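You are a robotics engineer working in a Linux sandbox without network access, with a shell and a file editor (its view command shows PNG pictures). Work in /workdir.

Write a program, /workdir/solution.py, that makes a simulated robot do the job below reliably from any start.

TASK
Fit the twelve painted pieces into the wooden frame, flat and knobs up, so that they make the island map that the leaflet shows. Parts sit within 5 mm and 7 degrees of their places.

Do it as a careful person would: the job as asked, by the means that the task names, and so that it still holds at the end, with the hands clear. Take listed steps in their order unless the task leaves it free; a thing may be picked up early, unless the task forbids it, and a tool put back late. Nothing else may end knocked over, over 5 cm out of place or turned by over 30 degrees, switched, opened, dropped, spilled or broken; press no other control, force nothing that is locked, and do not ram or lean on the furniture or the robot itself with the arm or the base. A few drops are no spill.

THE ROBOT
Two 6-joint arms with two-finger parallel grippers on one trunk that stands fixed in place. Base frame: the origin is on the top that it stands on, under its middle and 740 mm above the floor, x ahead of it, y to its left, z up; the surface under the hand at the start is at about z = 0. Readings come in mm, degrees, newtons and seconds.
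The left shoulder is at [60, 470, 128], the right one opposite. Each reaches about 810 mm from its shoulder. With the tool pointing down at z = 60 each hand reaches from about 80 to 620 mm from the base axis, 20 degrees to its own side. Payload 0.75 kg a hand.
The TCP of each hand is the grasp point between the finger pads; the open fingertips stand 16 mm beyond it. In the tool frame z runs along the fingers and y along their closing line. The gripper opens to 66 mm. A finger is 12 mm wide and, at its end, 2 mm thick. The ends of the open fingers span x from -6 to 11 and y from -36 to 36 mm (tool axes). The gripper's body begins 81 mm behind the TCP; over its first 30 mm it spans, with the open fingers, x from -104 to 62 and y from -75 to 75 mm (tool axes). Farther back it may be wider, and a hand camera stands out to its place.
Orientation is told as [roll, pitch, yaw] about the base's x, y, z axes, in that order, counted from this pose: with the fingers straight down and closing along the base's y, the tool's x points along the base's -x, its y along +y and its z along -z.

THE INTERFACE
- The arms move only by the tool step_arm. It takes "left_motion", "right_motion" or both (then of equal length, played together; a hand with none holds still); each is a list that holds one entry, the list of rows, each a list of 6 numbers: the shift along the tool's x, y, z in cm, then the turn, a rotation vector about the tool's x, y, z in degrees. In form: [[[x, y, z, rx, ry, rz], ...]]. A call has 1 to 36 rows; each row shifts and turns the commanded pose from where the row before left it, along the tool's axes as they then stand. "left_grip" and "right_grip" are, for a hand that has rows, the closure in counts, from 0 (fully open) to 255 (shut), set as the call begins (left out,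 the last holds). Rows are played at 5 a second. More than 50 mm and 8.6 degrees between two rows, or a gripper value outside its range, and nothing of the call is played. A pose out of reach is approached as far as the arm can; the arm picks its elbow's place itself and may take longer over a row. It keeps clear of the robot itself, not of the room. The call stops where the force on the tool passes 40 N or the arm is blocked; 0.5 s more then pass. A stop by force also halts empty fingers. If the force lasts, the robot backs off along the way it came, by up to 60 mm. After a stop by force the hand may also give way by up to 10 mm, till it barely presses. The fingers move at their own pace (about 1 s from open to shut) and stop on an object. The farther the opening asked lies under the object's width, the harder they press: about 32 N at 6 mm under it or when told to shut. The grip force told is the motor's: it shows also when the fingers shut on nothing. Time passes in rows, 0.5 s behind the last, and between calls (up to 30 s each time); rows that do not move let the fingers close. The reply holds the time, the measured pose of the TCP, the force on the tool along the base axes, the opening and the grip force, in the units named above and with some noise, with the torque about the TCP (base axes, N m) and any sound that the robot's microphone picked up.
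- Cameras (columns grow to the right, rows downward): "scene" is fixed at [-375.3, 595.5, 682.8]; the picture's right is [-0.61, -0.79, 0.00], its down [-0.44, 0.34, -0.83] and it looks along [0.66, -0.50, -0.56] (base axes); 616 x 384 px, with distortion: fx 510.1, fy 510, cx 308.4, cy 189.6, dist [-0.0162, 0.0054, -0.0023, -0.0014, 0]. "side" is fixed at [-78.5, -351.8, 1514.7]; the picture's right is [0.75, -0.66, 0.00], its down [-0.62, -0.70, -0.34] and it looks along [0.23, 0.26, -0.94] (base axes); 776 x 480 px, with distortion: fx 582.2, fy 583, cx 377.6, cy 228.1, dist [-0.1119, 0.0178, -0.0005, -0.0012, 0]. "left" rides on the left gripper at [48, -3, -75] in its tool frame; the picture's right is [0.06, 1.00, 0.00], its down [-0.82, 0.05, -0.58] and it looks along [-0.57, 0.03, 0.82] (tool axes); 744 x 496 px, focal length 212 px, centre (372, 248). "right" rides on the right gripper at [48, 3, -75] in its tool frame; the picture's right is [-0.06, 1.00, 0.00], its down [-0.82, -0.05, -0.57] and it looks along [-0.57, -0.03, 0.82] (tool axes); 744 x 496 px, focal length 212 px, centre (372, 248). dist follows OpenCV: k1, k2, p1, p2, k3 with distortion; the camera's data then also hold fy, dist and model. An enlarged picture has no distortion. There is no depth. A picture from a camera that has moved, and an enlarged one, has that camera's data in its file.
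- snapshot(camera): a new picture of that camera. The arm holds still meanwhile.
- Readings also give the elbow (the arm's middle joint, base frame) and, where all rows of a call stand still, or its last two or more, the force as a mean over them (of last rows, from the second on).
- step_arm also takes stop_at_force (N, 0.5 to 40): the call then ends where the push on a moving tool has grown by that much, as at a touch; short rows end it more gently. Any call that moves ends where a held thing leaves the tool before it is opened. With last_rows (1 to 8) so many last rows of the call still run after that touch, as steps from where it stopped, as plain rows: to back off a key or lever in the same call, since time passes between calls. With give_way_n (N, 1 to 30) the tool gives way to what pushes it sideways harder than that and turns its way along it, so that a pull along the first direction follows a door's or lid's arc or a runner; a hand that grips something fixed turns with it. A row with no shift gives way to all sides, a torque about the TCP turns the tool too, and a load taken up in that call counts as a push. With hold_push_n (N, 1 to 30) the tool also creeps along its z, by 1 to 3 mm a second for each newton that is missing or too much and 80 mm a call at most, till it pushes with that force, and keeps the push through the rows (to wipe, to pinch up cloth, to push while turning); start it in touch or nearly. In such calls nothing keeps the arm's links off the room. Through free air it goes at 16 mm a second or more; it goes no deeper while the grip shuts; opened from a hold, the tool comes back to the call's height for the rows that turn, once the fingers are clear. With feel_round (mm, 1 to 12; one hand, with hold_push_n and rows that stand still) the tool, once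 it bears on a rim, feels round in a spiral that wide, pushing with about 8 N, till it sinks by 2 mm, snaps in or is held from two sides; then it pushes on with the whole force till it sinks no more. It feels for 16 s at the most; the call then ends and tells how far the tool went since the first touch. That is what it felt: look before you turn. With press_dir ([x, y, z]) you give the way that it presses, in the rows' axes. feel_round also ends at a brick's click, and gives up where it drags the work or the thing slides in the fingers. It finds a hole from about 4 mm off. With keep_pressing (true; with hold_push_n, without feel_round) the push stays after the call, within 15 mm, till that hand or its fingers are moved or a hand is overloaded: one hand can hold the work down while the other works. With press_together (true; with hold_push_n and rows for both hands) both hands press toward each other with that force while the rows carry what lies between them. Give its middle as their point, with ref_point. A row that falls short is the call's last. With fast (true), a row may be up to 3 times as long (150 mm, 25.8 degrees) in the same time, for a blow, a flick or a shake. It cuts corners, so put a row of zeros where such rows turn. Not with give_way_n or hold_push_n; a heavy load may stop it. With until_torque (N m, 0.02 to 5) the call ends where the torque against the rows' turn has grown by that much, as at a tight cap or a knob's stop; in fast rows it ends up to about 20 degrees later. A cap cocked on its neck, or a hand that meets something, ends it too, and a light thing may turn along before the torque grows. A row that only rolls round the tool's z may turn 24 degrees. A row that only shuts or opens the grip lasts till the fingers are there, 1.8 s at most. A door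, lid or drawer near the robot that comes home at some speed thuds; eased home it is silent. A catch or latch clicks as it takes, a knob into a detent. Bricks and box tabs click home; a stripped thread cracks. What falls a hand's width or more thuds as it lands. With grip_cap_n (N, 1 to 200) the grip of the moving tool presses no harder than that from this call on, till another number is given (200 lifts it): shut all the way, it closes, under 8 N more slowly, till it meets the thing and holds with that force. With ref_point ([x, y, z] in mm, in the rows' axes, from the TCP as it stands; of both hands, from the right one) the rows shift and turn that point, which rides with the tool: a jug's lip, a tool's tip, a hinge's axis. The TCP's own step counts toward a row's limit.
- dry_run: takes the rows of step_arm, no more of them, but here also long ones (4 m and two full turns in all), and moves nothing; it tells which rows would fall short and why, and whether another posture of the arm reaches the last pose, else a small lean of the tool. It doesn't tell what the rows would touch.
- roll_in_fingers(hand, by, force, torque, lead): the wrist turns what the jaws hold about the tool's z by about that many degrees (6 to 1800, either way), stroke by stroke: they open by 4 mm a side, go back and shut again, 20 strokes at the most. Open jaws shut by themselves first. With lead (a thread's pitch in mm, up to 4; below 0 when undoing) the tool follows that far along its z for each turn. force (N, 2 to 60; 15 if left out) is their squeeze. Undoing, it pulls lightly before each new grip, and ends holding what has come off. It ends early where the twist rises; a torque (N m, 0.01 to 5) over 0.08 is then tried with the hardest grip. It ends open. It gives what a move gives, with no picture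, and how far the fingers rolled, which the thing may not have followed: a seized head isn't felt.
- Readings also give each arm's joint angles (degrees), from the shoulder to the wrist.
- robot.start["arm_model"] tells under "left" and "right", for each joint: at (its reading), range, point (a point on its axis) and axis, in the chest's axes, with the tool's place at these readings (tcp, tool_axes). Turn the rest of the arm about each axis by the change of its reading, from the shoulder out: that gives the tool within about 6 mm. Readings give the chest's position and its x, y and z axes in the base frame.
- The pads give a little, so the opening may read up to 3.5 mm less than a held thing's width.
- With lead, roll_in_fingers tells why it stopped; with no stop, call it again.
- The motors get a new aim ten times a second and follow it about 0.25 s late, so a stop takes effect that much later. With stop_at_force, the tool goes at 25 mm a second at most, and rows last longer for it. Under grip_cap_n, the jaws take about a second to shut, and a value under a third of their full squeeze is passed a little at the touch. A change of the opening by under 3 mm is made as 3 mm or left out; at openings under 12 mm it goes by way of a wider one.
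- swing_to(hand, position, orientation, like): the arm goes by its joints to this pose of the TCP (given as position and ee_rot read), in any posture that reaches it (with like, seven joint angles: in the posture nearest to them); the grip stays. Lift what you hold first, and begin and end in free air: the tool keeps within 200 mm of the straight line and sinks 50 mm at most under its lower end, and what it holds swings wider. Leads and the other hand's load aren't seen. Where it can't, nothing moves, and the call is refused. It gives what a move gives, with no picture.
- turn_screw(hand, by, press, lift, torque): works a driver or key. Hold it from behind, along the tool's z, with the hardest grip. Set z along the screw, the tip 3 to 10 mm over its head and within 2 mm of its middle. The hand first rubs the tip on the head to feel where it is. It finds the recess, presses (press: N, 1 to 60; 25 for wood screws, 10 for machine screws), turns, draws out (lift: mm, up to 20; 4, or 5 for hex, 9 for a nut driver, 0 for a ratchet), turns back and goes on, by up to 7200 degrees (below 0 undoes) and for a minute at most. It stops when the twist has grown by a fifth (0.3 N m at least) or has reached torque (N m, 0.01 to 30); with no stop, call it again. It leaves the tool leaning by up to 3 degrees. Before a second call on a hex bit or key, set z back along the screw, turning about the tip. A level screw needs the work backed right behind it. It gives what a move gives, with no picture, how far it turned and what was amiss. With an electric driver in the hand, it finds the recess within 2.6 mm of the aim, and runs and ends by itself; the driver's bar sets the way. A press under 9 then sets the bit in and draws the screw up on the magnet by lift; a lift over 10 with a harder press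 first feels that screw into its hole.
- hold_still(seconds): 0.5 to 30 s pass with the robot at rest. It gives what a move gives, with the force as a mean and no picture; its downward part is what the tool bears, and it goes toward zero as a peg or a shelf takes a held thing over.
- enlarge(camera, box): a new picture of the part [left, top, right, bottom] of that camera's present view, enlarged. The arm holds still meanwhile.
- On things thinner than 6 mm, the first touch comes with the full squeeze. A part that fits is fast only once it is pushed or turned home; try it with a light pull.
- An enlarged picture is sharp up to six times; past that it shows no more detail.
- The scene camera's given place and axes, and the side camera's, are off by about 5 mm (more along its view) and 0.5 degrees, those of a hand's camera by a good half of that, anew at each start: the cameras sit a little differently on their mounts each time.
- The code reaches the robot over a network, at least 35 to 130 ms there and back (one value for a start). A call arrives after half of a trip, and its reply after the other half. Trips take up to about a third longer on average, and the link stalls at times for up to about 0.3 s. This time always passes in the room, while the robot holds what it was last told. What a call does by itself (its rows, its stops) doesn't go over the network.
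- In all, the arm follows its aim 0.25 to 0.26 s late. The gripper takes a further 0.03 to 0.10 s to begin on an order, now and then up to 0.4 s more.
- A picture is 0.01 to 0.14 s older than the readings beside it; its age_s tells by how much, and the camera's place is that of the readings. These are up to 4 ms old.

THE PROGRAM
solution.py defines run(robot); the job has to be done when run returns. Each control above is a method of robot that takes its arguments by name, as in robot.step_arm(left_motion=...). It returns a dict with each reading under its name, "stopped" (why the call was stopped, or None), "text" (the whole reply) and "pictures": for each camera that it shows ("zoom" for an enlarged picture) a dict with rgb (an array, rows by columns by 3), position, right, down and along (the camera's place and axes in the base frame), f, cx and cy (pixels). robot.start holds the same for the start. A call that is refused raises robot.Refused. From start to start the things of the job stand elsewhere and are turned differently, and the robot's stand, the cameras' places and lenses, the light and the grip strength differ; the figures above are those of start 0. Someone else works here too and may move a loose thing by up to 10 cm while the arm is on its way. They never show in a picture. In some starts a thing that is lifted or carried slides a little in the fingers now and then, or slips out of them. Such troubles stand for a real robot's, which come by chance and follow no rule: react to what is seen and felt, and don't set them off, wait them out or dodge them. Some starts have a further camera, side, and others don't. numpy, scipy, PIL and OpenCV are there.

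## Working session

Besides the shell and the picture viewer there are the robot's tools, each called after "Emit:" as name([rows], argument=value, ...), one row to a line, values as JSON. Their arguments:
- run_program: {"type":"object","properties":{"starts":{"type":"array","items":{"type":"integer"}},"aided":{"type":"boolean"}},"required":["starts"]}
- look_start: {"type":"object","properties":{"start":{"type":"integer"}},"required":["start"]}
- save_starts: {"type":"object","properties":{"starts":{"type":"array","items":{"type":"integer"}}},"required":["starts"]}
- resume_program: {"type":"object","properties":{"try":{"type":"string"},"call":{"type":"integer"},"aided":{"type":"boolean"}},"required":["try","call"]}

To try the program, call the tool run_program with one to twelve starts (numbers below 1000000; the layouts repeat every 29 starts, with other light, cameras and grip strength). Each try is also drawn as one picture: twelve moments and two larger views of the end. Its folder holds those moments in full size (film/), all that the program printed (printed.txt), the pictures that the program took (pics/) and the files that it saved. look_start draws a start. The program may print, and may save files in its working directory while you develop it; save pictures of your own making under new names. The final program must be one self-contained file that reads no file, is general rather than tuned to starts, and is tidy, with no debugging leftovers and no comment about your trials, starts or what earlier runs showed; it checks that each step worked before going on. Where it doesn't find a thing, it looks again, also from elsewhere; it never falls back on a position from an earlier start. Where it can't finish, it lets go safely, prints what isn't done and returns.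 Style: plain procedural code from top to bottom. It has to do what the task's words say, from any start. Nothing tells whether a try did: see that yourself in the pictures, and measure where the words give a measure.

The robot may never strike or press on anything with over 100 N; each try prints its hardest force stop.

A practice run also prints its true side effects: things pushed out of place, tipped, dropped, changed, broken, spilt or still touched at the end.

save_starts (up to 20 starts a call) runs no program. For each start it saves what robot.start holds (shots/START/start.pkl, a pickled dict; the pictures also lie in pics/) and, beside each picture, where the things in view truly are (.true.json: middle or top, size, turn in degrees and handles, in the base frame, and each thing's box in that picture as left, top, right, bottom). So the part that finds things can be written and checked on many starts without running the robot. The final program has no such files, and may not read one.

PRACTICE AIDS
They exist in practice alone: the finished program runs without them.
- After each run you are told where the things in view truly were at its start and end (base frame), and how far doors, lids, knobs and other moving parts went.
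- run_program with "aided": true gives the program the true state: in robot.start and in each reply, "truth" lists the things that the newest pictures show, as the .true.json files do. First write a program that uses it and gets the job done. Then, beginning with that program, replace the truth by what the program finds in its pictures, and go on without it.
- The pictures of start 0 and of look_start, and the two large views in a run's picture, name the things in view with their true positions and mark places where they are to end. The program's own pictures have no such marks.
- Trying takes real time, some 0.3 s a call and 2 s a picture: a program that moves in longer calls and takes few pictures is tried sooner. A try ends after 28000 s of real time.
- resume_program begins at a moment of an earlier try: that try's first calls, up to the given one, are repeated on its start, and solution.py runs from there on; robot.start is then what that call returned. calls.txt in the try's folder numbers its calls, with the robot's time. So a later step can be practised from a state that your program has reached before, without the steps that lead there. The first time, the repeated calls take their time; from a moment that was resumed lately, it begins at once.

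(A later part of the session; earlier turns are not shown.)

```bash
cd /workdir && cat dev/d_find.py
```

```text
# ---------------------------------------------------------------- the frame and the calibration

def measure_tint(job, arm):
    """The table's colour in this camera, from the table below the parked hand."""
    picture = take_picture(job, arm)
    table = raised(grid(np.arange(190, 380, 4), np.arange(200, 520, 4) * arm.sign), 0)
    arm.tint = arm.tint * np.nanmedian(sample(picture, table), axis=(0, 1))


def match_frame(picture):
    points = grid(np.arange(-60, 680, CELL), np.arange(-450, 450, CELL))
    layers = colour_layers(picture, shift(z=RIM_TOP), points)
    return best_match(layers, points, {yaw: frame_pattern(yaw) for yaw in range(-120, -59, 3)})


def sight_frame(pictures, guess):
    """The frame's pose from its rim alone and a rough guess, or None."""
    seen = fit(pictures, rim_marks(), guess, np.array([30, 30, 20, 5, 5, 5]), (14, 9, 5, 2.5, 1.2))
    return seen if seen.share > 0.7 and seen.count > 150 else None


def find_frame(job, arm):
    """Search the table for the frame; its rough place goes to job.frame."""
    for x, y, distance in ((290, 50, 400), (290, -20, 420), (200, 30, 380), (380, 60, 380)):
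        view = vantage(job, arm, (x, y * arm.sign, RIM_TOP), distance, -90 * arm.sign, (15, 30))
        if view is None:
            continue
        travel(job, arm, view, WIDE)
        pictures = look(job, arm)
        seen = sight_frame(pictures, match_frame(pictures[0])[1])
        if seen:
            job.frame = levelled(seen.pose, 0)
            return pictures, seen
    raise Trouble(f"the {arm.side} hand does not see the frame")


def find_fingertips(arm, pictures):
    """The directions in which the camera sees the corners of the open fingers."""
    picture, rays = pictures[0], []
    bright = np.max([cv2.blur(each.raw / arm.tint, (3, 3)).mean(axis=-1) for each in pictures], 0)
    for side in (-1, 1):
        corner = apply(inv(arm.given_mount), FINGERTIP * (1, side, 1))
        half = int(0.11 * picture.focal)
        first = (corner[:2] / corner[2] * picture.focal + picture.centre - half).astype(int)
        window = bright[first[1]:first[1] + 2 * half, first[0]:first[0] + 2 * half]
        rows, columns = np.nonzero(window < np.percentile(window, (3, 70)).mean())
        tip = np.argmax(-0.83 * rows - 0.55 * side * columns)
        rays.append((first + (columns[tip], rows[tip]) - picture.centre) / picture.focal)
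    arm.fingertips = np.array(rays)


def add_sighting(job, arm, picture, seen):
    """Refit both arms' joint offsets and camera mounts to all sightings of the frame."""
    covariance = seen.covariance + np.diag([0.3, 0.3, 0.3, 0.1, 0.1, 0.1]) ** 2
    arm.sightings.append((arm.joints, inv(seen.pose) @ picture.camera,
                          inv(np.linalg.cholesky(covariance))))
    spread = np.repeat([2.5, 2.5, 2.0, 3.5, 0.4], 3)

    def residuals(unknowns):
        job.frame, found = planar(*unknowns[-3:]), []
        for each, errors in zip(job.arms, unknowns[:-3].reshape(2, -1)):
            each.joint_error, each.base_error = errors[:6], errors[6:9]
            each.mount = each.given_mount @ twist(errors[9:])
            found.append(errors / spread)
            for joints, camera, weight in each.sightings:
                frame = tool_pose(each, joints) @ each.mount @ inv(camera)
                found.append(weight @ untwist(inv(frame) @ job.frame))
            if each.fingertips is not None:
                tips = apply(inv(each.mount), FINGERTIP * [(1, -1, 1), (1, 1, 1)])
                found.append((tips[:, :2] / tips[:, 2:] - each.fingertips).ravel() / 0.004)
        return np.concatenate(found)

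    first = np.r_[job.errors, job.frame[:2, 3], heading(job.frame)]
    best = least_squares(residuals, first, loss="soft_l1", f_scale=2, max_nfev=20).x
    job.errors = best[:-3]
    residuals(best)


def calibrate(job, arm):
    """Look at the frame in several postures, to learn where the hand and its camera truly are."""
    turn_to(job, arm)
    pictures, seen = find_frame(job, arm)
    add_sighting(job, arm, pictures[0], seen)
    job.wall, job.leaflet = job.frame[0, 3] + WALL_BEHIND_FRAME, job.frame @ shift(y=115)
    close_ups = [pictures[1]]
    for x, y, distance, yaw in ((60, 0, 250, 0), (85, -55, 170, 120), (85, 55, 160, 200),
                                (20, -60, 190, -110), (10, 60, 170, -40), (70, -50, 150, 40)):
        target = apply(job.frame, (-x * arm.sign, y, RIM_TOP))
        view = vantage(job, arm, target, distance, -yaw * arm.sign)
        if view is None:
            continue
        travel(job, arm, view)
        pictures = look(job, arm)
        close_ups.append(pictures[1])
        find_fingertips(arm, close_ups)
        seen = sight_frame(pictures, job.frame)
        if seen:
            add_sighting(job, arm, pictures[0], seen)
    if len(arm.sightings) < 4:
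        raise Trouble(f"the {arm.side} hand saw too little of the frame")


def find_leaflet(job, arm):
    """Find the leaflet by its pictures of the map, so as to keep clear of it."""
    turn_to(job, arm)
    pattern, points = {0: leaflet_pattern()}, centred_grid(380, 66) + (0, 69)
    for aside, distance in ((30, 330), (110, 380), (-40, 380)):
        target = apply(job.frame, (-aside * arm.sign, 190, 60))
        view = vantage(job, arm, target, distance, heading(job.frame) + 90, (30, 45))
        if view is None:
            continue
        travel(job, arm, view)
        rest(job, arm)
        picture, found = take_picture(job, arm), []
        for behind, yaw in product(range(104, 220, 4), range(-10, 11, 2)):
            foot = job.frame @ planar(0, behind, yaw)
            layers = colour_layers(picture, foot @ turned("X", 90 - LEAFLET_LEAN), points)
            score, place = best_match(layers, points, pattern)
            found.append((score, foot @ shift(place[0, 3])))
        score, foot = max(found, key=lambda each: each[0])
        if score > 0.25:
            job.leaflet = foot
            return
    raise Trouble("the leaflet is not in sight")


# ---------------------------------------------------------------- finding pieces

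def ground_at(job, point):
    """The height at which a piece would lie here."""
    outside = outside_by(rectangle(FRAME_HALF), apply(inv(job.frame), point)[:2])
    return FLOOR if outside < 0 else 0.0


def fit_piece(pictures, piece, guess, spread, reach):
    """A piece's pose from a guess that is within `reach`, or None if the marks do not agree."""
    rough = fit(pictures, piece.edge_marks, guess, spread, (reach, 0.7 * reach, 0.45 * reach))
    seen = fit(pictures, all_marks(piece), rough.pose, spread, (1.6, 1.0, 0.7))
    return seen if seen.share > 0.6 and seen.count > 40 else None


def fit_loose(pictures, piece, guess):
    """The pose of a piece that lies about, flat if the pictures allow it, or None."""
    flat = fit_piece(pictures, piece, guess, np.array([8, 8, 6, 0.5, 0.5, 10]), 6)
    if flat and flat.share > 0.88:
        return flat
    leaning = fit_piece(pictures, piece, guess, np.array([8, 8, 12, 15, 15, 10]), 6)
    if leaning and leaning.share > (flat.share + 0.05 if flat else 0.75):
        return leaning
    return flat if flat and flat.share > 0.7 else None


def candidates(job, picture, wanted):
    """(score, piece, pose) for the wanted pieces on each patch of paint, the best first."""
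    points = grid(np.arange(-170, job.wall + 60, CELL), np.arange(-780, 780, CELL))
    layers = colour_layers(picture, shift(z=THICKNESS), points)
    eye = picture.camera[:3, 3]
    painted = (layers[..., 0] < -0.12) & (layers[..., 3] > 0.1)
    painted &= norm(points - eye[:2], axis=-1) < 1.6 * eye[2]
    patches = cv2.morphologyEx(painted.astype(np.uint8), cv2.MORPH_CLOSE, np.ones((5, 5)))
    found = []
    for left, top, width, height, area in cv2.connectedComponentsWithStats(patches)[2][1:]:
        middle = raised(points[top + height // 2, left + width // 2], THICKNESS)
        if area < 50 or leaflet_distance(job, np.linspace(eye, middle, 30)).min() <= 0:
            continue
        window = np.s_[max(top - 17, 0):top + height + 17, max(left - 17, 0):left + width + 17]
        if min(layers[window].shape[:2]) < 34:
            continue
        for piece in wanted:
            score, place = best_match(layers[window], points[window], piece.patterns)
            top_middle = raised(place[:2, 3], THICKNESS)
            z = ground_at(job, top_middle)
            x, y, _ = top_middle + (eye - top_middle) * z / (eye[2] - THICKNESS)
            if score > 0.45:
                found.append((score, piece, planar(x, y, heading(place), z)))
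    return sorted(found, key=lambda each: -each[0])


def spot_pieces(job, arm):
    """Note where the missing pieces lie that the hand's camera sees from here."""
    rest(job, arm)
    tried = []
    for _, piece, guess in candidates(job, take_picture(job, arm), missing(job)):
        known = [whereabouts(job, other)[:2, 3] for other in job.pieces
                 if other.pose is not None or other.seat is not None]
        if (piece.pose is not None or any(norm(guess[:2, 3] - at) < 14 for at in known)
                or sum(norm(guess[:2, 3] - at) < 30 for at in tried) > 1):
            continue
        tried.append(guess[:2, 3])
        seen = fit_loose(look(job, arm, guess)[1:], piece, guess)
        piece.pose = seen and seen.pose


def whereabouts(job, piece):
    return piece.pose if piece.seat is None else job.frame @ piece.seat


def missing(job):
    return [piece for piece in job.pieces if piece.pose is None and piece.seat is None]


def survey(job, near=None):
    """Look for the missing pieces: around a place first, then all over the table, and then
    all over it again from other sides."""
    views = [] if near is None else [(near[0], near[1], 280, 0), (near[0], near[1], 240, 90)]
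    for sign in (1, -1) if job.arms[0].joints[0] < -30 else (-1, 1):
        views += [(x, y * sign, 320, 0) for x, y in
                  ((150, 60), (40, 260), (175, 320), (315, 340), (455, 360), (590, 390))]
    for sign in (-1, 1):
        views += [(x, y * sign, 300, 90) for x, y in
                  ((480, 560), (240, 560), (480, 420), (230, 380), (480, 280), (150, 220), (260, 70))]
    for x, y, distance, yaw in views:
        if not missing(job):
            return
        arm = job.arms[0] if y > 0 else job.arms[1]
        view = vantage(job, arm, (x, y, 0), distance, -yaw * arm.sign)
        if view is not None:
            turn_to(job, arm)
            travel(job, arm, view, WIDE)
            spot_pieces(job, arm)
```

```bash
cd /workdir && cat dev/e_job.py
```

```text
# ---------------------------------------------------------------- planning

def grasp_pose(yaw, pitch):
    """The tool's pose in the axes of a piece that it holds by the knob."""
    return shift(z=18.5 + 0.1 * abs(pitch)) @ downward(yaw, pitch) @ shift(z=-10)


GRASPS = [(grasp_pose(yaw, pitch), (pitch / 12) ** 2)
          for pitch in (0, 12, -12, 24, -24, 36) for yaw in range(0, 360, 12)]


def lifted(place):
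    return levelled(place, max(CARRY_HEIGHT, place[2, 3] + 35))


def home_of(piece):
    return shift(*piece.knob, FLOOR)


def awkwardness(job, arm, place, grasp):
    """The cost of working at a piece's place with this grasp; infinite without room for it."""
    room = np.inf
    for tool in (place @ grasp, lifted(place) @ grasp):
        room = min(room, clearance(job, arm, tool) - MARGIN)
        if room < 3:
            return np.inf
    return 20 / room + (joints_for(arm, tool)[5] / 150) ** 2


def ranked_grasps(job, place, to_fit=None):
    """(cost, arm, grasp) for all ways to hold a piece at this place, the best first. A piece
    that is to be fitted should have the camera on the side of the frame's middle."""
    found = []
    for arm, (grasp, cost) in product(job.arms, GRASPS):
        cost += awkwardness(job, arm, place, grasp)
        if to_fit is not None:
            cost += norm(to_fit.knob + 60 * grasp[:2, 0]) / 60
            cost += sum(3 for used in to_fit.failed_grasps if used[:3, 0] @ grasp[:3, 0] > 0.8)
        if cost < np.inf:
            found.append((cost, arm, grasp))
    return sorted(found, key=lambda each: each[0])


def tray_gaps(job, piece, places):
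    """The room that a piece would have at these poses in the frame, to the rim and all in it."""
    outlines = laid_out(piece.outline, places)
    gaps = [-outside_by(rectangle(FRAME_HALF - RIM_WIDTH), outlines).max(-1)]
    gaps += [separation(outlines, laid_out(other.outline, other.seat))
             for other in job.pieces if other.seat is not None and other is not piece]
    return np.min(gaps, axis=0)


def free_spots(job, piece):
    """Poses on the table and on the frame's bare floor where a piece can be put down."""
    points = grid(np.arange(50, 460, 20), np.arange(-400, 401, 20)).reshape(-1, 2)
    spots = np.array([shift(*point, ground_at(job, (*point, 0))) for point in points])
    spots = spots[(norm(points, axis=1) > 100) & (leaflet_distance(job, spots[:, :3, 3]) > 60)]
    spots = np.concatenate([spots @ turned("Z", yaw) for yaw in range(0, 360, 30)])
    outlines = laid_out(piece.outline, spots)
    beside_frame = separation(outlines, laid_out(rectangle(FRAME_HALF), job.frame)) > 10
    free = beside_frame | (tray_gaps(job, piece, inv(job.frame) @ spots) > 6)
    for other in job.pieces:
        if other.pose is not None and other is not piece:
            free &= separation(outlines, laid_out(other.outline, other.pose)) > 15
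    return spots[free]


def plan(job, piece):
    """(arm, grasp, spot) for a piece's next move: straight into the frame, with no spot, or to
    a spot from where the other hand or another grasp gets it there."""
    fits = ranked_grasps(job, job.frame @ home_of(piece), piece)
    options = [(cost + awkwardness(job, arm, piece.pose, grasp), arm, grasp, None)
               for cost, arm, grasp in fits]
    best = min(options, key=lambda each: each[0], default=(np.inf,))
    if fits and best[0] > fits[0][0] + RELAY_COST:
        options += relays(job, piece, ranked_grasps(job, piece.pose), fits)
        best = min(options, key=lambda each: each[0])
    if best[0] == np.inf:
        raise Trouble(f"neither hand gets {piece.name} to its place")
    return best[1:]


def relays(job, piece, picks, fits):
    """Some ways to get a piece to its place with a stop on the way, as options for `plan`."""
    spots, found = free_spots(job, piece), []
    for (pick_cost, arm, grasp), (fit_cost, taker, regrasp) in product(picks[:40:3], fits[:40:3]):
        stretch = np.maximum(*(
            norm((spots @ each @ shift(z=-HAND))[:, :3, 3] - hand.shoulder, axis=1)
            for hand, each in ((arm, grasp), (taker, regrasp))))
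        near = np.flatnonzero(stretch < REACH - 10)
        for spot in spots[near[np.argsort(stretch[near])][:24:4]]:
            cost = awkwardness(job, arm, spot, grasp) + awkwardness(job, taker, spot, regrasp)
            found.append((pick_cost + fit_cost + cost + RELAY_COST / 2, arm, grasp, spot))
    return found


def entry_of(job, piece):
    """The pose near its place at which a piece drops into the frame most easily, and the room
    that it has there."""
    steps = np.arange(-5, 5.1, 0.2)
    shifts = np.array([shift(x, y) for x, y in product(steps, steps)])
    places = np.concatenate([shifts @ home_of(piece) @ turned("Z", yaw)
                             for yaw in np.arange(-2, 2.1, 0.5)])
    gaps = tray_gaps(job, piece, places)
    astray = norm(places[:, :2, 3] - piece.knob, axis=1) + 100 * np.abs(places[:, 1, 0])
    best = np.argmax(np.minimum(gaps, 2.5) - 0.05 * astray)
    return places[best], gaps[best]


def packed_place(piece):
    """Close to the pieces fitted before, so that the play in the frame is left for the last."""
    return shift(*PACKING * (MAP_HALF * (-1, 1) - piece.knob)) @ home_of(piece)


# ---------------------------------------------------------------- measuring at the frame

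def see_hold(job, arm, pictures):
    """Measure how the piece sits in the fingers, and blank it out of the pictures."""
    piece, tool = arm.piece, tool_pose(arm)
    if not 7 < arm.gap < 17:
        raise Trouble(f"{piece.name} is not in the fingers")
    for swing in (0, 12, -12, 25, -25):
        guess = tool @ shift(z=10) @ turned("Y", swing) @ shift(z=-10) @ arm.hold
        seen = fit_piece(pictures, piece, guess, np.array([3, 3, 3, 4, 4, 6]), 4)
        if seen:
            break
    else:
        raise Trouble(f"{piece.name} sits askew in the fingers")
    arm.hold = inv(tool) @ seen.pose
    corners = np.r_[raised(piece.outline, -1), raised(piece.outline, THICKNESS + 1)]
    for picture in pictures:
        shadow = project(picture, apply(seen.pose, corners)).astype(np.float32)
        blank_out(picture, cv2.convexHull(shadow)[:, 0])


def see_tray(job, pictures):
    """The frame's pose from its rim and the pieces in it, whose seats are brought up to date."""
    seated = [piece for piece in job.pieces if piece.seat is not None]
    tray, reaches = job.frame, (5, 3, 1.6, 1.0)
    for _ in range(2):
        marks = np.vstack([rim_marks()] + [moved_marks(p.seat, all_marks(p)) for p in seated])
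        seen = fit(pictures, marks, tray, np.array([2, 2, 1.5, 0.5, 0.5, 0.5]), reaches)
        if seen.share < 0.4 or seen.count < 100:
            raise Trouble("the frame is not where it was")
        tray, reaches = seen.pose, (1.0, 0.7)
        for piece in seated:
            seen = fit(pictures, all_marks(piece), tray @ piece.seat,
                       np.array([0.4, 0.4, 0, 0, 0, 0.6]), (2.0, 1.2, 0.7))
            if seen.share > 0.5 and seen.count > 40:
                piece.seat = levelled(inv(tray) @ seen.pose, FLOOR)
    job.frame = levelled(tray, 0)
    return tray


def see_work(job, arm):
    """Measure the held piece and the frame; returns the frame's pose as seen from here."""
    pictures = look(job, arm, tool_pose(arm) @ arm.hold)
    see_hold(job, arm, pictures)
    return see_tray(job, pictures)


def lies_home(piece, seat):
    """Whether a piece with this pose in the frame lies flat at its place."""
    return (tilt(seat) < 2.5 and abs(seat[2, 3] - FLOOR) < 2
            and norm(seat[:2, 3] - piece.knob) < 4.5 and abs(heading(seat)) < 5)


def inspect(job, arm, piece):
    """Check that a piece lies flat at its place; one that does not counts as loose again."""
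    guess, piece.seat = piece.seat, None
    piece.last_near = (job.frame @ guess)[:2, 3]
    pictures = look(job, arm, job.frame @ guess)
    tray = see_tray(job, pictures)
    seen = fit_piece(pictures[1:], piece, tray @ guess, np.array([4, 4, 5, 8, 8, 6]), 4)
    if seen and lies_home(piece, inv(tray) @ seen.pose):
        flat = fit(pictures[1:], all_marks(piece), tray @ levelled(inv(tray) @ seen.pose, FLOOR),
                   np.array([2, 2, 0.5, 0.3, 0.3, 2]), (1.5, 1.0, 0.7))
        piece.seat = levelled(inv(tray) @ flat.pose, FLOOR)
    elif seen:
        piece.pose = seen.pose


def review(job):
    """Find the frame anew and inspect every piece in it."""
    turn_to(job, job.arms[0])
    find_frame(job, job.arms[0])
    for arm in job.arms:
        half = [p for p in job.pieces if p.seat is not None and p.knob[0] * arm.sign < 0]
        if half:
            view = vantage(job, arm, apply(job.frame, (-50 * arm.sign, 0, RIM_TOP)), 200, 0)
            if view is None:
                raise Trouble(f"the {arm.side} hand has no view of the frame")
            turn_to(job, arm)
            travel(job, arm, view, WIDE)
        for piece in half:
            inspect(job, arm, piece)


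# ---------------------------------------------------------------- handling pieces

def pick(job, arm, piece, grasp):
    turn_to(job, arm)
    travel(job, arm, lifted(piece.pose) @ grasp, WIDE)
    pictures = look(job, arm, piece.pose)
    seen = fit_loose(pictures[1:], piece, piece.pose)
    piece.pose, piece.last_near = None, piece.pose[:2, 3]
    if not seen:
        raise Trouble(f"{piece.name} is not where it was")
    if piece.paint_marks is None:
        piece.paint_marks = learn_paint_marks(pictures[1], piece, seen.pose)
    goal = seen.pose @ grasp
    move_straight(job, arm, shift(z=12) @ goal, AJAR)
    settle(job, arm, goal, 1.0, above=10)
    if not lined_up(arm, goal, 2.5, 10) or sink(job, arm, goal[2, 3]) > 4:
        raise Trouble(f"the {arm.side} hand does not get to {piece.name}")
    rest(job, arm, SHUT)
    arm.piece, arm.hold = piece, inv(tool_pose(arm)) @ seen.pose
    move_straight(job, arm, lifted(seen.pose) @ grasp)
    see_hold(job, arm, look(job, arm, tool_pose(arm) @ arm.hold))


def let_go(job, arm):
    """Open the fingers and draw them straight up; returns where the piece was left."""
    tool = tool_pose(arm)
    place, arm.piece = tool @ arm.hold, None
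    rest(job, arm, AJAR)
    move_straight(job, arm, shift(z=lifted(place)[2, 3] - place[2, 3]) @ tool)
    rest(job, arm, WIDE)
    return place


def put_down(job, arm, spot):
    piece = arm.piece
    travel(job, arm, lifted(spot) @ inv(arm.hold))
    see_hold(job, arm, look(job, arm, tool_pose(arm) @ arm.hold))
    goal = spot @ inv(arm.hold)
    move_straight(job, arm, shift(z=HOVER + 3) @ goal)
    settle(job, arm, goal, 1.5, above=HOVER)
    sink(job, arm, goal[2, 3] - 0.5)
    piece.pose = levelled(let_go(job, arm), spot[2, 3])


def dip_into_gap(job, arm):
    """Line the held piece up with its gap and lower it half way in; returns the frame's pose,
    or None if the piece caught on an edge."""
    piece = arm.piece
    for attempt in range(6):
        tray = see_work(job, arm)
        entry, room = entry_of(job, piece)
        slack = np.clip(0.35 * room, 0.25, 0.8)
        goal = tray @ shift(z=ENTRY) @ entry @ inv(arm.hold)
        if attempt and lined_up(arm, goal, 1.4 * slack, HOVER - ENTRY):
            break
        settle(job, arm, goal, slack, above=HOVER - ENTRY)
    sink(job, arm, goal[2, 3] - ENTRY + DIP)
    tray = see_work(job, arm)
    reached = inv(tray) @ tool_pose(arm) @ arm.hold
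    highest = apply(reached, raised(piece.outline, 0))[:, 2].max()
    return tray if highest < FLOOR + THICKNESS - 1.5 else None


def fit_in(job, arm):
    """Carry the held piece to the frame and leave it at its place."""
    piece = arm.piece
    travel(job, arm, lifted(job.frame @ home_of(piece)) @ inv(arm.hold))
    tray = see_work(job, arm)
    for _ in range(4):
        move_straight(job, arm, tray @ shift(z=HOVER + 4) @ entry_of(job, piece)[0] @ inv(arm.hold))
        dipped = dip_into_gap(job, arm)
        if dipped is not None:
            break
    else:
        raise Trouble(f"{piece.name} does not go into its gap")
    goal, lead = dipped @ packed_place(piece) @ inv(arm.hold), arm.lead.copy()
    settle(job, arm, goal, 0.35, above=tool_pose(arm)[2, 3] - goal[2, 3], tries=5)
    arm.lead = lead
    sink(job, arm, goal[2, 3] - 0.5)
    piece.seat = levelled(inv(dipped) @ let_go(job, arm), FLOOR)
    inspect(job, arm, piece)
    if piece.seat is None:
        raise Trouble(f"{piece.name} does not lie flat at its place")


def free_hand(job, arm):
    """After trouble: lift the hand clear, and put down what it still holds."""
    tool, piece = tool_pose(arm), arm.piece
    if piece is not None and arm.gap < 7:
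        piece.last_near, arm.piece, piece = tool[:2, 3], None, None
    if tool[2, 3] < CARRY_HEIGHT + 22:
        move_straight(job, arm, shift(z=CARRY_HEIGHT + 30 - tool[2, 3]) @ tool)
    if arm.halted:
        take_command(job, arm)
    if piece is not None:
        spots = free_spots(job, piece)
        for spot in spots[np.argsort(norm(spots[:, :2, 3] - piece.last_near, axis=1))]:
            if awkwardness(job, arm, spot, inv(arm.hold)) < 3:
                return put_down(job, arm, spot)
        raise Trouble(f"no spot to put {piece.name} down")


# ---------------------------------------------------------------- the job

def begin(robot):
    return SimpleNamespace(
        robot=robot, arms=[make_arm(robot.start, "left", 1), make_arm(robot.start, "right", -1)],
        pieces=[make_piece(index) for index in range(len(SEEDS))],
        frame=None, leaflet=None, wall=np.inf, errors=np.zeros(30), ready=False)


def get_ready(job):
    """Learn what is not known yet: the arms' errors, the frame's place and the leaflet's."""
    for arm in job.arms:
        park(job, arm)
    for arm in job.arms:
        if len(arm.sightings) < 4:
            measure_tint(job, arm)
            calibrate(job, arm)
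    find_leaflet(job, job.arms[1])


def move_piece(job, piece):
    """One move of a piece: into the frame, or to a spot on its way there."""
    arm, grasp, spot = plan(job, piece)
    piece.failed_grasps.append(grasp)
    pick(job, arm, piece, grasp)
    if spot is None:
        fit_in(job, arm)
    else:
        put_down(job, arm, spot)
    piece.failed_grasps.pop()


def fit_all(job):
    """Fit the pieces in the leaflet's order, until a last look shows them all in place."""
    while any(piece.seat is None for piece in job.pieces):
        for lost in missing(job)[:1]:
            survey(job, lost.last_near)
        loose = [piece for piece in job.pieces if piece.pose is not None]
        if not loose:
            raise Trouble("a piece is nowhere to be seen")
        move_piece(job, loose[0])
        if all(piece.seat is not None for piece in job.pieces):
            review(job)


def run(robot):
    job = begin(robot)
    for _ in range(MOST_TROUBLES):
        try:
            for arm in job.arms:
                free_hand(job, arm)
            if job.ready:
                review(job)
            else:
                get_ready(job)
                job.ready = True
            fit_all(job)
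            break
        except (Trouble, robot.Refused) as trouble:
            print(f"Trouble: {trouble}.")
    for arm in job.arms:
        park(job, arm)
    undone = [piece.name for piece in job.pieces if piece.seat is None]
    print("Not fitted: " + ", ".join(undone) if undone else "All twelve pieces lie in place.")
```

```bash
cd /workdir && cat dev/tail.py dev/build.py dev/ed.py dev/replay.py dev/ovl.py dev/trays.py dev/joints.py dev/stats.py dev/truth.py dev/show.py dev/exp1.py; cat /tmp/t1.py; ls runs; cat dev/paint2.txt
```

```text
# ================= development only
import pickle as _pickle, time as _time, traceback as _tb, functools as _ft
np.set_printoptions(linewidth=200, suppress=True, precision=2)
_CALLS = []; _N = [0]; _T0 = _time.time(); _JOB = [None]; _VERB = []
def log(*a): _VERB.append(f'[{_N[0]} {_time.time()-_T0:.0f}s] ' + ' '.join(str(np.round(x, 2)) if isinstance(x, (float, np.ndarray)) else str(x) for x in a))
class _Rec:
    def __init__(s, robot): s._r = robot; s.start = robot.start; s.Refused = robot.Refused; _CALLS.append(('start', {}, _strip(robot.start)))
    def __getattr__(s, name):
        def call(**kw):
            _N[0] += 1
            try: r = getattr(s._r, name)(**kw)
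            except s.Refused as e: _CALLS.append((name, kw, str(e))); raise
            _CALLS.append((name, kw, _strip(r)))
            if 'reach' in r.get('text', '') or 'short' in r.get('text', '') or 'clear' in r.get('text', '') or 'sound' in r.get('text', '').lower(): log('TEXT', [l for l in r['text'].split('\n') if not l.startswith(('left_', 'right_', 'time', 'chest'))])
            return r
        return call
def _strip(r):
    r = dict(r); r['pictures'] = {k: {a: b for a, b in p.items() if a != 'rgb'} for k, p in r.get('pictures', {}).items()}; return r
def _wrap(name, after=None, before=None):
    f = globals()[name]
    def g(*a, **k):
        n = _N[0]
        if before: before(*a, **k)
        try: r = f(*a, **k)
        except Trouble as e: log(name, 'TROUBLE', e); raise
        if after: after(r, _N[0] - n, *a, **k)
        return r
    globals()[name] = g
def pp(T): return None if T is None else np.r_[T[:3, 3], heading(T), tilt(T)].round(2)
def ps(s): return None if s is None else (pp(s.pose), int(s.count), round(float(s.share), 2))
_wrap('begin', lambda r, n, *a: _JOB.__setitem__(0, r))
_wrap('match_frame', lambda r, n, *a: log('match_frame', r[0], pp(r[1])))
_wrap('sight_frame', lambda r, n, *a: log('sight_frame', ps(r), r and np.sqrt(np.diag(r.covariance))))
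_wrap('calibrate', lambda r, n, job, arm: log('calibrated', arm.side, job.errors.reshape(2, -1), pp(job.frame), arm.tint, '\n', np.array([untwist(inv(tool_pose(arm, j) @ arm.mount @ inv(c)) @ job.frame) for j, c, w in arm.sightings])))
_wrap('find_leaflet', lambda r, n, job, arm: log('leaflet', pp(job.leaflet @ shift(y=96.5))))
_wrap('candidates', lambda r, n, *a: log('cands', [(round(s, 2), p.index, pp(g)[[0, 1, 3]].round().tolist()) for s, p, g in r[:8]]))
_wrap('fit_loose', lambda r, n, pics, piece, g: log('fit_loose', piece.index, ps(r)))
_wrap('settle', lambda r, n, job, arm, goal, slack, above, **k: log('settle', lined_up(arm, goal, slack, above), n, slack, miss_after_sink(arm, goal), tool_pose(arm)[2, 3] - goal[2, 3] - above))
_wrap('sink', lambda r, n, job, arm, z, *a: log('sink', n, r, _CALLS[-1][2].get(arm.side + '_force')))
def _gr(g): return round(float(np.degrees(np.arctan2(-g[1, 0], -g[0, 0])))), round(float(np.degrees(np.arcsin(g[2, 0]))))
_wrap('plan', lambda r, n, job, piece: log('=== plan', piece.index, r[0].side, _gr(r[1]), pp(r[2])))
_wrap('fit_piece', lambda r, n, pics, piece, *a: log('  fit_piece', piece.index, ps(r)))
_wrap('survey', lambda r, n, job, *a: report(job))
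_wrap('see_hold', lambda r, n, job, arm, pics: log('hold', arm.gap, untwist(arm.hold @ _G[0])))
_G = [None]
_wrap('pick', before=lambda job, arm, piece, grasp: _G.__setitem__(0, grasp))
_wrap('see_tray', lambda r, n, job, pics: log('tray', pp(r)))
def _off(piece, T): return np.r_[T[:2, 3] - piece.knob, T[2, 3] - FLOOR, heading(T), tilt(T)]
_wrap('see_work', lambda r, n, job, arm: log('piece in tray', _off(arm.piece, inv(r) @ tool_pose(arm) @ arm.hold)))
_wrap('entry_of', lambda r, n, job, piece: log('entry', _off(piece, r[0]), r[1]))
_wrap('dip_into_gap', lambda r, n, job, arm: log('dipped' if r is not None else 'CAUGHT', n))
_wrap('lies_home', lambda r, n, piece, seat: log('lies_home', piece.index, r, _off(piece, seat), 'packed', _off(piece, packed_place(piece))[:2]))
_wrap('inspect', lambda r, n, job, arm, piece: log('seats', [(p.index, _off(p, p.seat)[[0, 1, 3]].round(1).tolist()) for p in job.pieces if p.seat is not None]))
_wrap('learn_paint_marks', lambda r, n, pic, piece, b: log('paint marks', len(r), len(piece.edge_marks)))
def report(job):
    for p in job.pieces:
        if p.pose is not None: log(p.index, apply(p.pose, [*(p.outline.max(0) + p.outline.min(0)) / 2, 0]), heading(p.pose))
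#EXTRA
_run = run
def run(robot):
    try: _run(_Rec(robot))
    except Exception: log(_tb.format_exc()); print(_tb.format_exc()[-600:])
    finally:
        log('end', 'sim time', [c[2].get('time') for c in _CALLS if isinstance(c[2], dict) and 'time' in c[2]][-1])
        if type(robot).__name__ != 'Replay':
            _pickle.dump(_CALLS, open('calls.pkl', 'wb')); open('verbose.txt', 'w').write('\n'.join(_VERB) + '\n')
import sys,os
os.chdir('/workdir')
s=''.join(open(f'dev/{n}.py').read() for n in('a_head','b_arm','c_see','d_find','e_job')).replace('@MAP@',open('dev/paint2.txt').read())
open('dev/clean.py','w').write(s)
if 'final' not in sys.argv:
    t=open('dev/tail.py').read().replace('#EXTRA',''.join(open(f'dev/{a}').read() for a in ['extra.py']+sys.argv[1:] if os.path.exists(f'dev/{a}')))
    s+=t
open('solution.py','w').write(s)
def sub(name, *pairs):
    p=f'/workdir/dev/{name}.py'; s=open(p).read()
    for old,new in zip(pairs[::2],pairs[1::2]):
        if isinstance(old,tuple):
            i=s.index(old[0]); j=s.index(old[1],i) if old[1] else len(s); s=s[:i]+new+s[j:]
        else:
            assert s.count(old)==1,(name,s.count(old),old); s=s.replace(old,new)
    open(p,'w').write(s)
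import sys,pickle,glob,cv2,numpy as np,importlib.util,os,re
class Refused(Exception): pass
class End(BaseException): pass
class Replay:
    Refused=Refused
    def __init__(s,d,stop=None):
        s.d=d;s.calls=pickle.load(open(d+'/calls.pkl','rb'));s.n=0;s.stop=stop or len(s.calls)-1
        files=sorted(glob.glob(d+'/pics/*.png'),key=lambda f:int(os.path.basename(f).split('_')[0]))
        groups={}
        for f in files: groups.setdefault(int(os.path.basename(f).split('_')[0]),{})[os.path.basename(f)[:-4].split('_',1)[1]]=f
        order=[n for n,c in enumerate(s.calls) if isinstance(c[2],dict) and c[2]['pictures']]
        s.files=dict(zip(order,[groups[k] for k in sorted(groups)]));s.start=s.load(0)
    def load(s,n):
        r=dict(s.calls[n][2]);r['pictures']={k:dict(p,rgb=cv2.imread(s.files[n][k])[...,::-1].copy()) for k,p in r['pictures'].items()};return r
    def __getattr__(s,name):
        def call(**kw):
            s.n+=1
            if s.n>s.stop or s.calls[s.n][0]!=name: raise End(f'{s.n} {name}')
            if isinstance(s.calls[s.n][2],str): raise Refused(s.calls[s.n][2])
            return s.load(s.n)
        return call
def load(path='/workdir/solution.py'):
    sp=importlib.util.spec_from_file_location('sol',path);m=importlib.util.module_from_spec(sp);sp.loader.exec_module(m);return m
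def replay(d,stop=None,m=None):
    m=m or load()
    try: m.run(Replay(d,stop))
    except End as e: print('replay ended',e)
    return m
if __name__=='__main__':
    m=replay(sys.argv[1],int(sys.argv[2]) if len(sys.argv)>2 else None);print('\n'.join(m._VERB))
import sys;sys.path.insert(0,'/workdir/dev')
from replay import *
from show import *
def overlay(m,picture,marks,body,scale=1,crop=None,im=None):
    if im is None:
        im=(picture.raw/np.percentile(picture.raw,99.5)*255).clip(0,255).astype(np.uint8)
        im[np.isnan(picture.rgb[...,0])]//=2
        im=cv2.resize(im,None,fx=scale,fy=scale,interpolation=cv2.INTER_CUBIC)
    off,seen,found,pix=m.edge_offsets(picture,marks,body,0.7)
    P=(m.project(picture,m.apply(body,marks[:,:3]))+.5)*scale-.5
    for p,o,s,f in zip(P,off,seen,found):
        if not s: continue
        c=(255,0,255) if not f else (255,255,255) if abs(o)<.15 else (255,255,0) if abs(o)<.4 else (255,0,0) if o>0 else (0,0,255)
        cv2.circle(im,(int(p[0]*8),int(p[1]*8)),10,c,-1,cv2.LINE_AA,3)
    return im
def collect(run,stop=None):
    import copy
    m=load();rec=[]
    m._wrap('fit_piece',lambda r,n,pics,piece,g,*a:rec.append((m._N[0],copy.deepcopy(pics[-1]),m.all_marks(piece),r.pose if r else g,piece.index,r and r.share)))
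    replay(run,stop,m);return m,rec
if __name__=='__main__':
    want=[int(a) for a in sys.argv[2:]]
    m,rec=collect(sys.argv[1],max(want)+1);ims={}
    for n,pic,marks,body,i,share in rec:
        if n in want:
            ims[n]=overlay(m,pic,marks,body);cv2.putText(ims[n],f'{n} p{i} {share}',(5,20),0,.6,(255,255,255),2)
    save('a.png',tile(list(ims.values()),2))
import sys,copy;sys.path.insert(0,'/workdir/dev')
from ovl import *
run=sys.argv[1];m=load(run+'/solution.py');rec=[]
def before(job,pics):
    rec.append(dict(n=m._N[0],pics=[dict(vars(p),raw=p.raw,rgb=None,mask=np.isnan(p.rgb[...,0]),tint=np.nanmedian(p.raw/p.rgb,axis=(0,1))) for p in pics],frame=job.frame,seats=[p.seat for p in job.pieces],paint=[p.paint_marks for p in job.pieces]))
def after(r,n,job,pics): rec[-1]['tray']=r
m._wrap('see_tray',after,before)
replay(run,int(sys.argv[2]) if len(sys.argv)>2 else None,m)
pickle.dump(rec,open('/tmp/tray_'+os.path.basename(run)+'.pkl','wb'));print(len(rec))
import sys;sys.path.insert(0,'/workdir/dev')
from replay import *
m=load();globals().update({k:v for k,v in vars(m).items() if not k.startswith('_') and k not in('run',)})
def series(run):
    calls=pickle.load(open(run+'/calls.pkl','rb'))
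    arms={s:make_arm(calls[0][2],s,g) for s,g in(('left',1),('right',-1))};out=[]
    for n,(name,kw,r) in enumerate(calls):
        if not isinstance(r,dict): continue
        if name=='swing_to':
            a=arms[kw['hand']];a.command=shift(*kw['position'])@turned('xyz',kw['orientation'])@downward(0);a.halted=False;take_reading(a,r)
        if name=='step_arm':
            for s,a in arms.items():
                if s+'_motion' in kw:
                    c0,q0=inverse(a,a.command),a.joints;rows=kw[s+'_motion'][0]
                    for row in rows:
                        cp=a.command;a.command=a.command@twist(np.array(row)*(10,10,10,1,1,1))
                    take_reading(a,r)
                    if r['stopped']: a.halted=True
                    if not a.halted: out.append(SimpleNamespace(n=n,side=s,c0=c0,cp=inverse(a,cp),c=inverse(a,a.command),q0=q0,q=a.joints,rows=len(rows),force=r[s+'_force'],gap=a.gap,z=read_tool(r,s)[2,3],tool=read_tool(r,s),arm=a))
    return out
if __name__=='__main__':
    S=series(sys.argv[1])
    for s in S:
        if int(sys.argv[2])<=s.n<=int(sys.argv[3]): print(s.n,s.side[0],s.rows,'dc',' '.join(f'{x:5.2f}' for x in s.c-s.c0),'| dq',' '.join(f'{x:5.2f}' for x in s.q-s.q0),'| lead',' '.join(f'{x:5.2f}' for x in s.c-s.q),f'z {s.z:.1f}',s.force)
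    print(s.q)
import sys,re,glob
def nums(s): return [float(x) for x in re.findall(r'-?\d+\.?\d*',s)]
for d in sys.argv[1:]:
    L=open(d+'/verbose.txt').read().split('\n');out=[];room=None;cur='';fresh=False
    for l in L:
        t=l.split('] ',1)[-1]
        if t.startswith('=== plan'):
            if cur: out.append(cur)
            w=t.split();cur=f"{w[2]}{w[3][0].upper()}{'' if t.endswith('None') else '>'}";fresh=True
        elif t.startswith('entry'): room=nums(t)[-1]
        elif t.startswith('dipped'): cur+=f' {room:.1f}/{t.split()[1]}'
        elif t.startswith('CAUGHT'): cur+=f' {room:.1f}X'
        elif t.startswith('lies_home') and fresh:
            v=nums(t);fresh=False;cur+=f" ({v[1]-v[6]:+.1f},{v[2]-v[7]:+.1f})"+('' if 'True' in t else f' NOTFLAT z{v[3]} t{v[5]}')
        elif 'TROUBLE' in t and t.split()[0] in('pick','fit_in','put_down','review'): cur+=' !'+t.split('TROUBLE')[1]
    print(d,' | '.join(out+[cur]),L[-2])
import pickle,json,numpy as np,glob
def start(s): return pickle.load(open(f'/workdir/shots/{s}/start.pkl','rb'))
SIZES=[(54,52),(64,61),(66,50),(59,60),(51,63),(68,59),(70,58),(52,62),(64,58),(66,50),(66,69),(63,46)]
def things(s):
    out={};pcs={}
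    for f in sorted(glob.glob(f'/workdir/shots/{s}/pics/*.true.json')):
        T=json.load(open(f))['things'];last=-1
        for t in T:
            if t['name']=='map piece':
                c=[i for i in range(last+1,12) if tuple(round(v) for v in t['size'][:2])==SIZES[i]]
                if c:
                    last=c[0]
                    n=sum(x['name']=='map piece' for x in T)
                    if last not in pcs or n==12: pcs[last]=t
            else: out[t['name']]=t
    return out,pcs
def fproj(pic,P):
    d=P-pic['position'];z=d@pic['along'];x=d@pic['right']/z;y=d@pic['down']/z
    if 'dist' in pic:
        k1,k2,p1,p2,k3=pic['dist'];r=x*x+y*y;g=1+k1*r+k2*r*r
        x,y=x*g+2*p1*x*y+p2*(r+2*x*x),y*g+p1*(r+2*y*y)+2*p2*x*y
    return np.stack([pic['cx']+pic['f']*x-.5,pic['cy']+pic.get('fy',pic['f'])*y-.5],-1)
import pickle,cv2,numpy as np,sys
def tile(ims,nc,w=None,h=None):
    w=w or ims[0].shape[1];h=h or ims[0].shape[0]
    ims=[cv2.resize(np.ascontiguousarray(i),(w,h),interpolation=cv2.INTER_AREA) for i in ims]
    while len(ims)%nc: ims.append(np.zeros((h,w,3),np.uint8))
    return np.vstack([np.hstack(ims[i:i+nc]) for i in range(0,len(ims),nc)])
def save(name,im): cv2.imwrite('/workdir/view/'+name,np.ascontiguousarray(im[...,::-1]))
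def plot(series,w=620,h=400,title='',xl=None,yl=None):
    im=np.full((h,w,3),255,np.uint8)
    X=np.concatenate([np.asarray(s[0],float) for s in series]);Y=np.concatenate([np.asarray(s[1],float) for s in series])
    x0,x1=xl or (X.min(),X.max()+1e-9);y0,y1=yl or (Y.min(),Y.max()+1e-9)
    f=lambda x,y:(int(45+(x-x0)/(x1-x0)*(w-55)),int(h-25-(y-y0)/(y1-y0)*(h-45)))
    def ticks(a,b):
        s=10**np.floor(np.log10((b-a)/4));s*=[k for k in(1,2,5,10) if (b-a)/(s*k)<11][0];return np.arange(np.ceil(a/s)*s,b,s)
    for x in ticks(x0,x1): cv2.line(im,f(x,y0),f(x,y1),(220,220,220));cv2.putText(im,f'{round(x,6):g}',(f(x,y0)[0]-12,h-8),0,.4,(0,0,0))
    for y in ticks(y0,y1): cv2.line(im,f(x0,y),f(x1,y),(220,220,220));cv2.putText(im,f'{round(y,6):g}',(2,f(x0,y)[1]+4),0,.4,(0,0,0))
    cols=[(220,0,0),(0,150,0),(0,0,220),(200,130,0),(150,0,150),(0,150,150)]
    for k,s in enumerate(series):
        pts=[f(x,y) for x,y in zip(s[0],s[1])]
        if len(s)<3: cv2.polylines(im,[np.array(pts)],False,cols[k%6],1,cv2.LINE_AA)
        for p in pts: cv2.circle(im,p,2,cols[k%6],-1)
    cv2.putText(im,title,(50,14),0,.5,(0,0,0))
    return im
def _rows(cmd, poses):
    rows=[]
    for p in poses:
        rows.append((untwist(inv(cmd)@p)/(10,10,10,1,1,1)).tolist()); cmd=p
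    return rows
def run(robot):
    job=begin(robot); job.wall=700
    for arm in job.arms: park(job,arm)
    arm=job.arms[1]; out=[]
    # self collision near own base and the pole
    for kind,centre,azs,radii in (('base',arm.shoulder[:2],(0,45,80),np.arange(280,109,-10)),('pole',np.zeros(2),(-30,-75),np.arange(200,49,-10))):
        for az in azs:
            d=np.array([np.cos(np.radians(az)),np.sin(np.radians(az))])
            for yaw in range(-150,151,30):
                for pitch in (0,12,-12,24,-24):
                    p0=centre+radii[0]*d; a0=np.degrees(np.arctan2(*(p0-arm.shoulder[:2])[::-1]))
                    poses=[shift(*(centre+r*d),0)@grasp_pose(a0+yaw,pitch) for r in radii]
                    lead=straight_path(arm,arm.command,shift(z=60)@poses[0])[::3]+[shift(z=60)@poses[0]]
                    r=robot.dry_run(right_motion=[_rows(arm.command,lead+poses)])
                    out.append((kind,az,yaw,pitch,len(lead),poses,r['text']))
    _pickle.dump(out,open('dry.pkl','wb'))
    # stop and resync
    def probe(name):
        res=[]
        for dx,dy,dz in ((30,0,0),(-30,0,0),(0,30,0),(0,-30,0),(0,0,30),(0,0,-30)):
            play(job,arm,[shift(dx,dy,dz)@arm.command]); rest(job,arm)
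            res.append(inverse(arm,arm.command)-arm.joints)
        log(name,np.array(res),np.mean(res,0))
    probe('before')
    for k in range(2):
        before=arm.command
        r=robot.step_arm(right_motion=[[[0,3,0,0,0,0]]*3],stop_at_force=0.5)
        log('stopped',r['stopped'],r['text'],untwist(inv(before)@read_tool(r,'right')))
        take_reading(arm,r); arm.command=read_tool(r,'right')
        probe('after stop')
        goal=shift(310,-440,215)@downward(10)
        r=robot.swing_to(hand='right',position=[310,-440,215],orientation=[0,0,10])
        log(r['text']); take_reading(arm,r); arm.command=goal
        probe('after swing')
    # out of reach
    for g in (0,60,125,200): rest(job,arm,g); rest(job,arm); robot.snapshot(camera='right'); log(g,arm.gap)
import sys,copy;sys.path.insert(0,'/workdir/dev')
from ovl import *
m=load();globals().update({k:v for k,v in vars(m).items() if not k.startswith('_') and k not in('run',)})
P=[make_piece(i) for i in range(12)];ims=[]
def pics_of(r):
    out=[]
    for p in r['pics']:
        q=SimpleNamespace(**p);q.rgb=(q.raw/q.tint).astype(np.float32);q.rgb[q.mask]=np.nan;out.append(q)
    return out
for f,n in (('015_start2',506),('015_start5',255),('015_start5',296)):
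    r=[r for r in pickle.load(open(f'/tmp/tray_{f}.pkl','rb')) if r['n']==n][0]
    for p,pm in zip(P,r['paint']): p.paint_marks=pm
    marks=np.vstack([rim_marks()]+[moved_marks(s,all_marks(p)) for p,s in zip(P,r['seats']) if s is not None])
    for pic in pics_of(r): ims.append(overlay(m,pic,marks,r['tray']))
save('a.png',tile(ims,2))
003_start26
004_start0
005_start0
006_start0
007_start0
008_start1
009_start3
009_start9
010_start0
011_start0
012_start0
013_start0
014_start0
015_start1
015_start2
015_start3
015_start4
015_start5
015_start6
~~~~~~~~~~~~~~~~~~~~~~~~~~~~~~~~~~~~~~~~~~~~~~~~~~~~~~~~~~~~~~~~~~~~~~~~
~~~~~~~~~~~~~~~~~~~~~~~~~~~~~~~~~~~~~~~~~~~~~~~~~~~~~~~~~~~~~~~~~~~~~~~~
~~~~~~*~~~~~~~~~~~~~~~~~~~~~--~~~~~~~~~~~~~~~~~~~~~~~~~~~~~~~~~~~~~~~~~~
~~~~~**~~~~~~~~~~~~~~~~~~~-------~~~~~~~~~~~~~~~~~~~~~~~~~~~~~~~pp~~~~~~
~~~~~***~~~~~~~~~~~~~~-------------~~~~~~~~~~~~~~~~~~~~~~~~~~~~pppppp~~~
~~~~****~~~~~~~~~----------......----~~~~~~~~~~~~~~~~~~~~~~~~~~pppppp~~~
~~~~****~~~~~~~~--------...........----~~~~~~~~~~~~~~~~~~~~~~~~pppppp~~~
~~~~rr**~~~~~~~-----.................------~~~~~~~~~~~~~~~~~~~~pppppp~~~
~~rrrrrr~~~~~~---..........,,,,,,,.....----~~~~~~~~~~~~~~~~~~~~ppp~~~~~~
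~~~rrrr~~~~~~~---..........,,,,,,,,,....---~~~~~~~~~~~~~~~~~~~~~~~~~~~~~
~~~~~~~~~~~~~---....,,,,..,,,,,,,,,,,*...--~~~~~~~~~~~~~~~~~~~~~~~~~~~~~
~~~~~~~~~~~~~---...,,,,,,,,,,,*,,,,,***...-----------~~~~~~~~~~~~~~~~~~~
~~~~~~~~~~~~---...,,,,,,,,,,,**,,,,AAAAA,..**....-------~~~~~~~~~~~~~~~~
~~~~~~~~~~~~--...,,,,,,,,,,,,AAA,,,AAAAA,,.**........------~~~~~~~~~~~~~
~~~~~~~~~~~---...,,,,,,,,,,,AAAAA,AAAAAAA,AAAA,,,........--~~~~~~~~~~~~~
~~~~~~~~~~~--...,,,,,,,,,,,AAAAAAAAAAAAAAAAAAAA,,*,,,.....--~~~~~~~~~~~~
~~~~~~~~~~~--..,,,,,,,,,,,,AAAAAAAA*AAA,,AAAAAA,,**,,,,,...-~~~~~~~~~~~~
~~~~~~~~~~~--..,,,,,^,,,^,AAAAAAAAAAAA,,AAAAAAAAAAAA,,,,....---~~~~~~~~~
~~~~~~~~~~---...,,,,^,,,^^,,,,,,,,AAAAA,AAAAAAAAAAAA,,,,,....----~~~~~~~
~~~~~~~~~---....,,,^^,,^^^,,,,,,,,AAAAA,,,,,,,,AAAAAA,,,,,......--~~~~~~
~~~~~~~~---....,,,,,^,,^^^,,,,,,AAAAAAAA,,,,,,,AAAAAA,,,,,,,.....--~~~~~
~~~~~~~---....,,^,,,^^,^^^,,,,,,AAAAAAAA,,,,,,,AAAAAAA,,,,,,,....--~~~~~
~~~~~~---...,,,,^,,,^^,^^,,,,,,,,,,,,,,,,,,,,,,A,,,,,,,,,,,,,,...---~~~~
~~~~~~--...,,,,,,,,,,,,^^,,,,,,,,,,,,,,,,,,,,,,,,,,,,,,,,,,,,,...---~~~~
~~~~~~--...,,,,,,^,,,,,,,,,,,,,,,,,,,,,,,,,,,,=,,,,,,,,,,,,,,,...---~~~~
~~~~~~--...,,,,^^^^,,^,,,,,,,oooo,,,,,,,,,,=====,,,,,,rr,,,,,,...---~~~~
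~~~~~~~~...,,,^^^^^,,^^,,,,,,oooooo,,,,,,,=======,,,,rrrr,,,,,...---~~~~
~~~~~~~-...,,,^^^,,,,^^^,,,,oooooooooo,,,===========,rrrr,,,,,...---~~~~
~~~~~~~--...,,,^^^,,,,^^^,,ooooooooooo,,=============**rr,,,,,,..---~~~~
~~~~~~~--...,,,^^^,,,,^^^^,ooooooooooo,,=============****,,,,,,,----~~~~
~~~~~~~---...,,,^^^^,,,,,,,,oooooooooo,,=============****,,,,,,..--~~~~~
~~~~~~~~---...,,^^^^,,,,,,,,,oooooooo,,==============****,,,,,...--~~~~~
~~~~~~~~~--...,,^^^,,,,,,,,,,ooooo,,,,,===============**=,,,,,...--~~~~~
~~~~~~~~~---..,,,^^,,,,,,,,,,,,,,o,,,,,==================,,,,,...---~~~~
~~~~~~~~~~--...,,,,,,,,,,,,,,,,,,o,,,,,,=================,,,,,,...--~~~~
~~~~~~~~~~--...,,,,,,,^,,,,,,,,,,o,,,,,,================,,,,,,....--~~~~
~~~~~~~~~~--....,,,,,,^^,,,,,,,,oo,,,,,,,===============,,,,,,....--~~~~
~~~~~~~~~~---....,,,,,^^^,,,,,,oo,,,,,,,,,============,,,,,,.....---~~~~
~~~~~~~~~~~----...,,,,,^^,,,,,,o,,,,,,,,,,,======,,,,,,,,,......---~~~~~
~~~~~~~~~~~~----...,,,,,,,,,,,o,,,,,,,,,,,,,====,,,,,,,.......---~~~~~~~
~~~~~~~~~~~~~~---...,,,,,,,,,,o,,,,,,,,,,,,,,==,,..........---~~~~~~~~~~
~~~~~~~~~~~~~~~--....,,,,,,,,,oo,,,,,,,,,,,,,...........----~~~~~~~~~~~~
~~~~~~~~~~~~~~~---.....,,,,,,,,o,,,,,,,.......--..-----~~--~~~~~~~~~~~~~
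~~~~~~~~~~~~~~~~----....,,,,,,,,o,,,,........-------~~~~~~~~~~~~~~~~~~~~
~~~~~~~~~~~~~~~~~----....,,,,,,,oo......----------~~~~~~~~~~~~~~~==~~~~~
~~~~~~~~~~~~~~~~~~----....,,,,,,o.....-----~~~~~~~~~~~~~~~~~~~~~~==~~~~~
~~~~~~~~~~~~~~~~~~~~---.......,oo..-----~~~~~~~~~~~~~~~~~~~~~~~~===~~~~~
~~~~r~~r~~r~~~~~~~~~~---.....---------~~~~~~~~~~~~~~~~~~~~~~~~~=======~~
~~~rrrrrrrr~~~~~~~~~~~---------~---~~~~~~~~~~~~~~~~~~~~~~~~~~~~~~==~~~~~
~~rrrrrrrr~~~~~~~~~~~~~--------~~~~~~~~~~~~~~~~~~~~~~~~~~~~~~~~~~==~~~~~
~~rr~rr~rr~~~~~~~~~~~~~~----~~~~~~~~~~~~~~~~~~~~~~~~~~~~~~~~~~~~~~~~~~~~
~~~~~~~~~~~~~~~~~~~~~~~~~~~~~~~~~~~~~~~~~~~~~~~~~~~~~~~~~~~~~~~~~~~~~~~~
~~~~~~~~~~~~~~~~~~~~~~~~~~~~~~~~~~~~~~~~~~~~~~~~~~~~~~~~~~~~~~~~~~~~~~~~
~~~~~~~~~~~~~~~~~~~~~~~~~~~~~~~~~~~~~~~~~~~~~~~~~~~~~~~~~~~~~~~~~~~~~~~~
```

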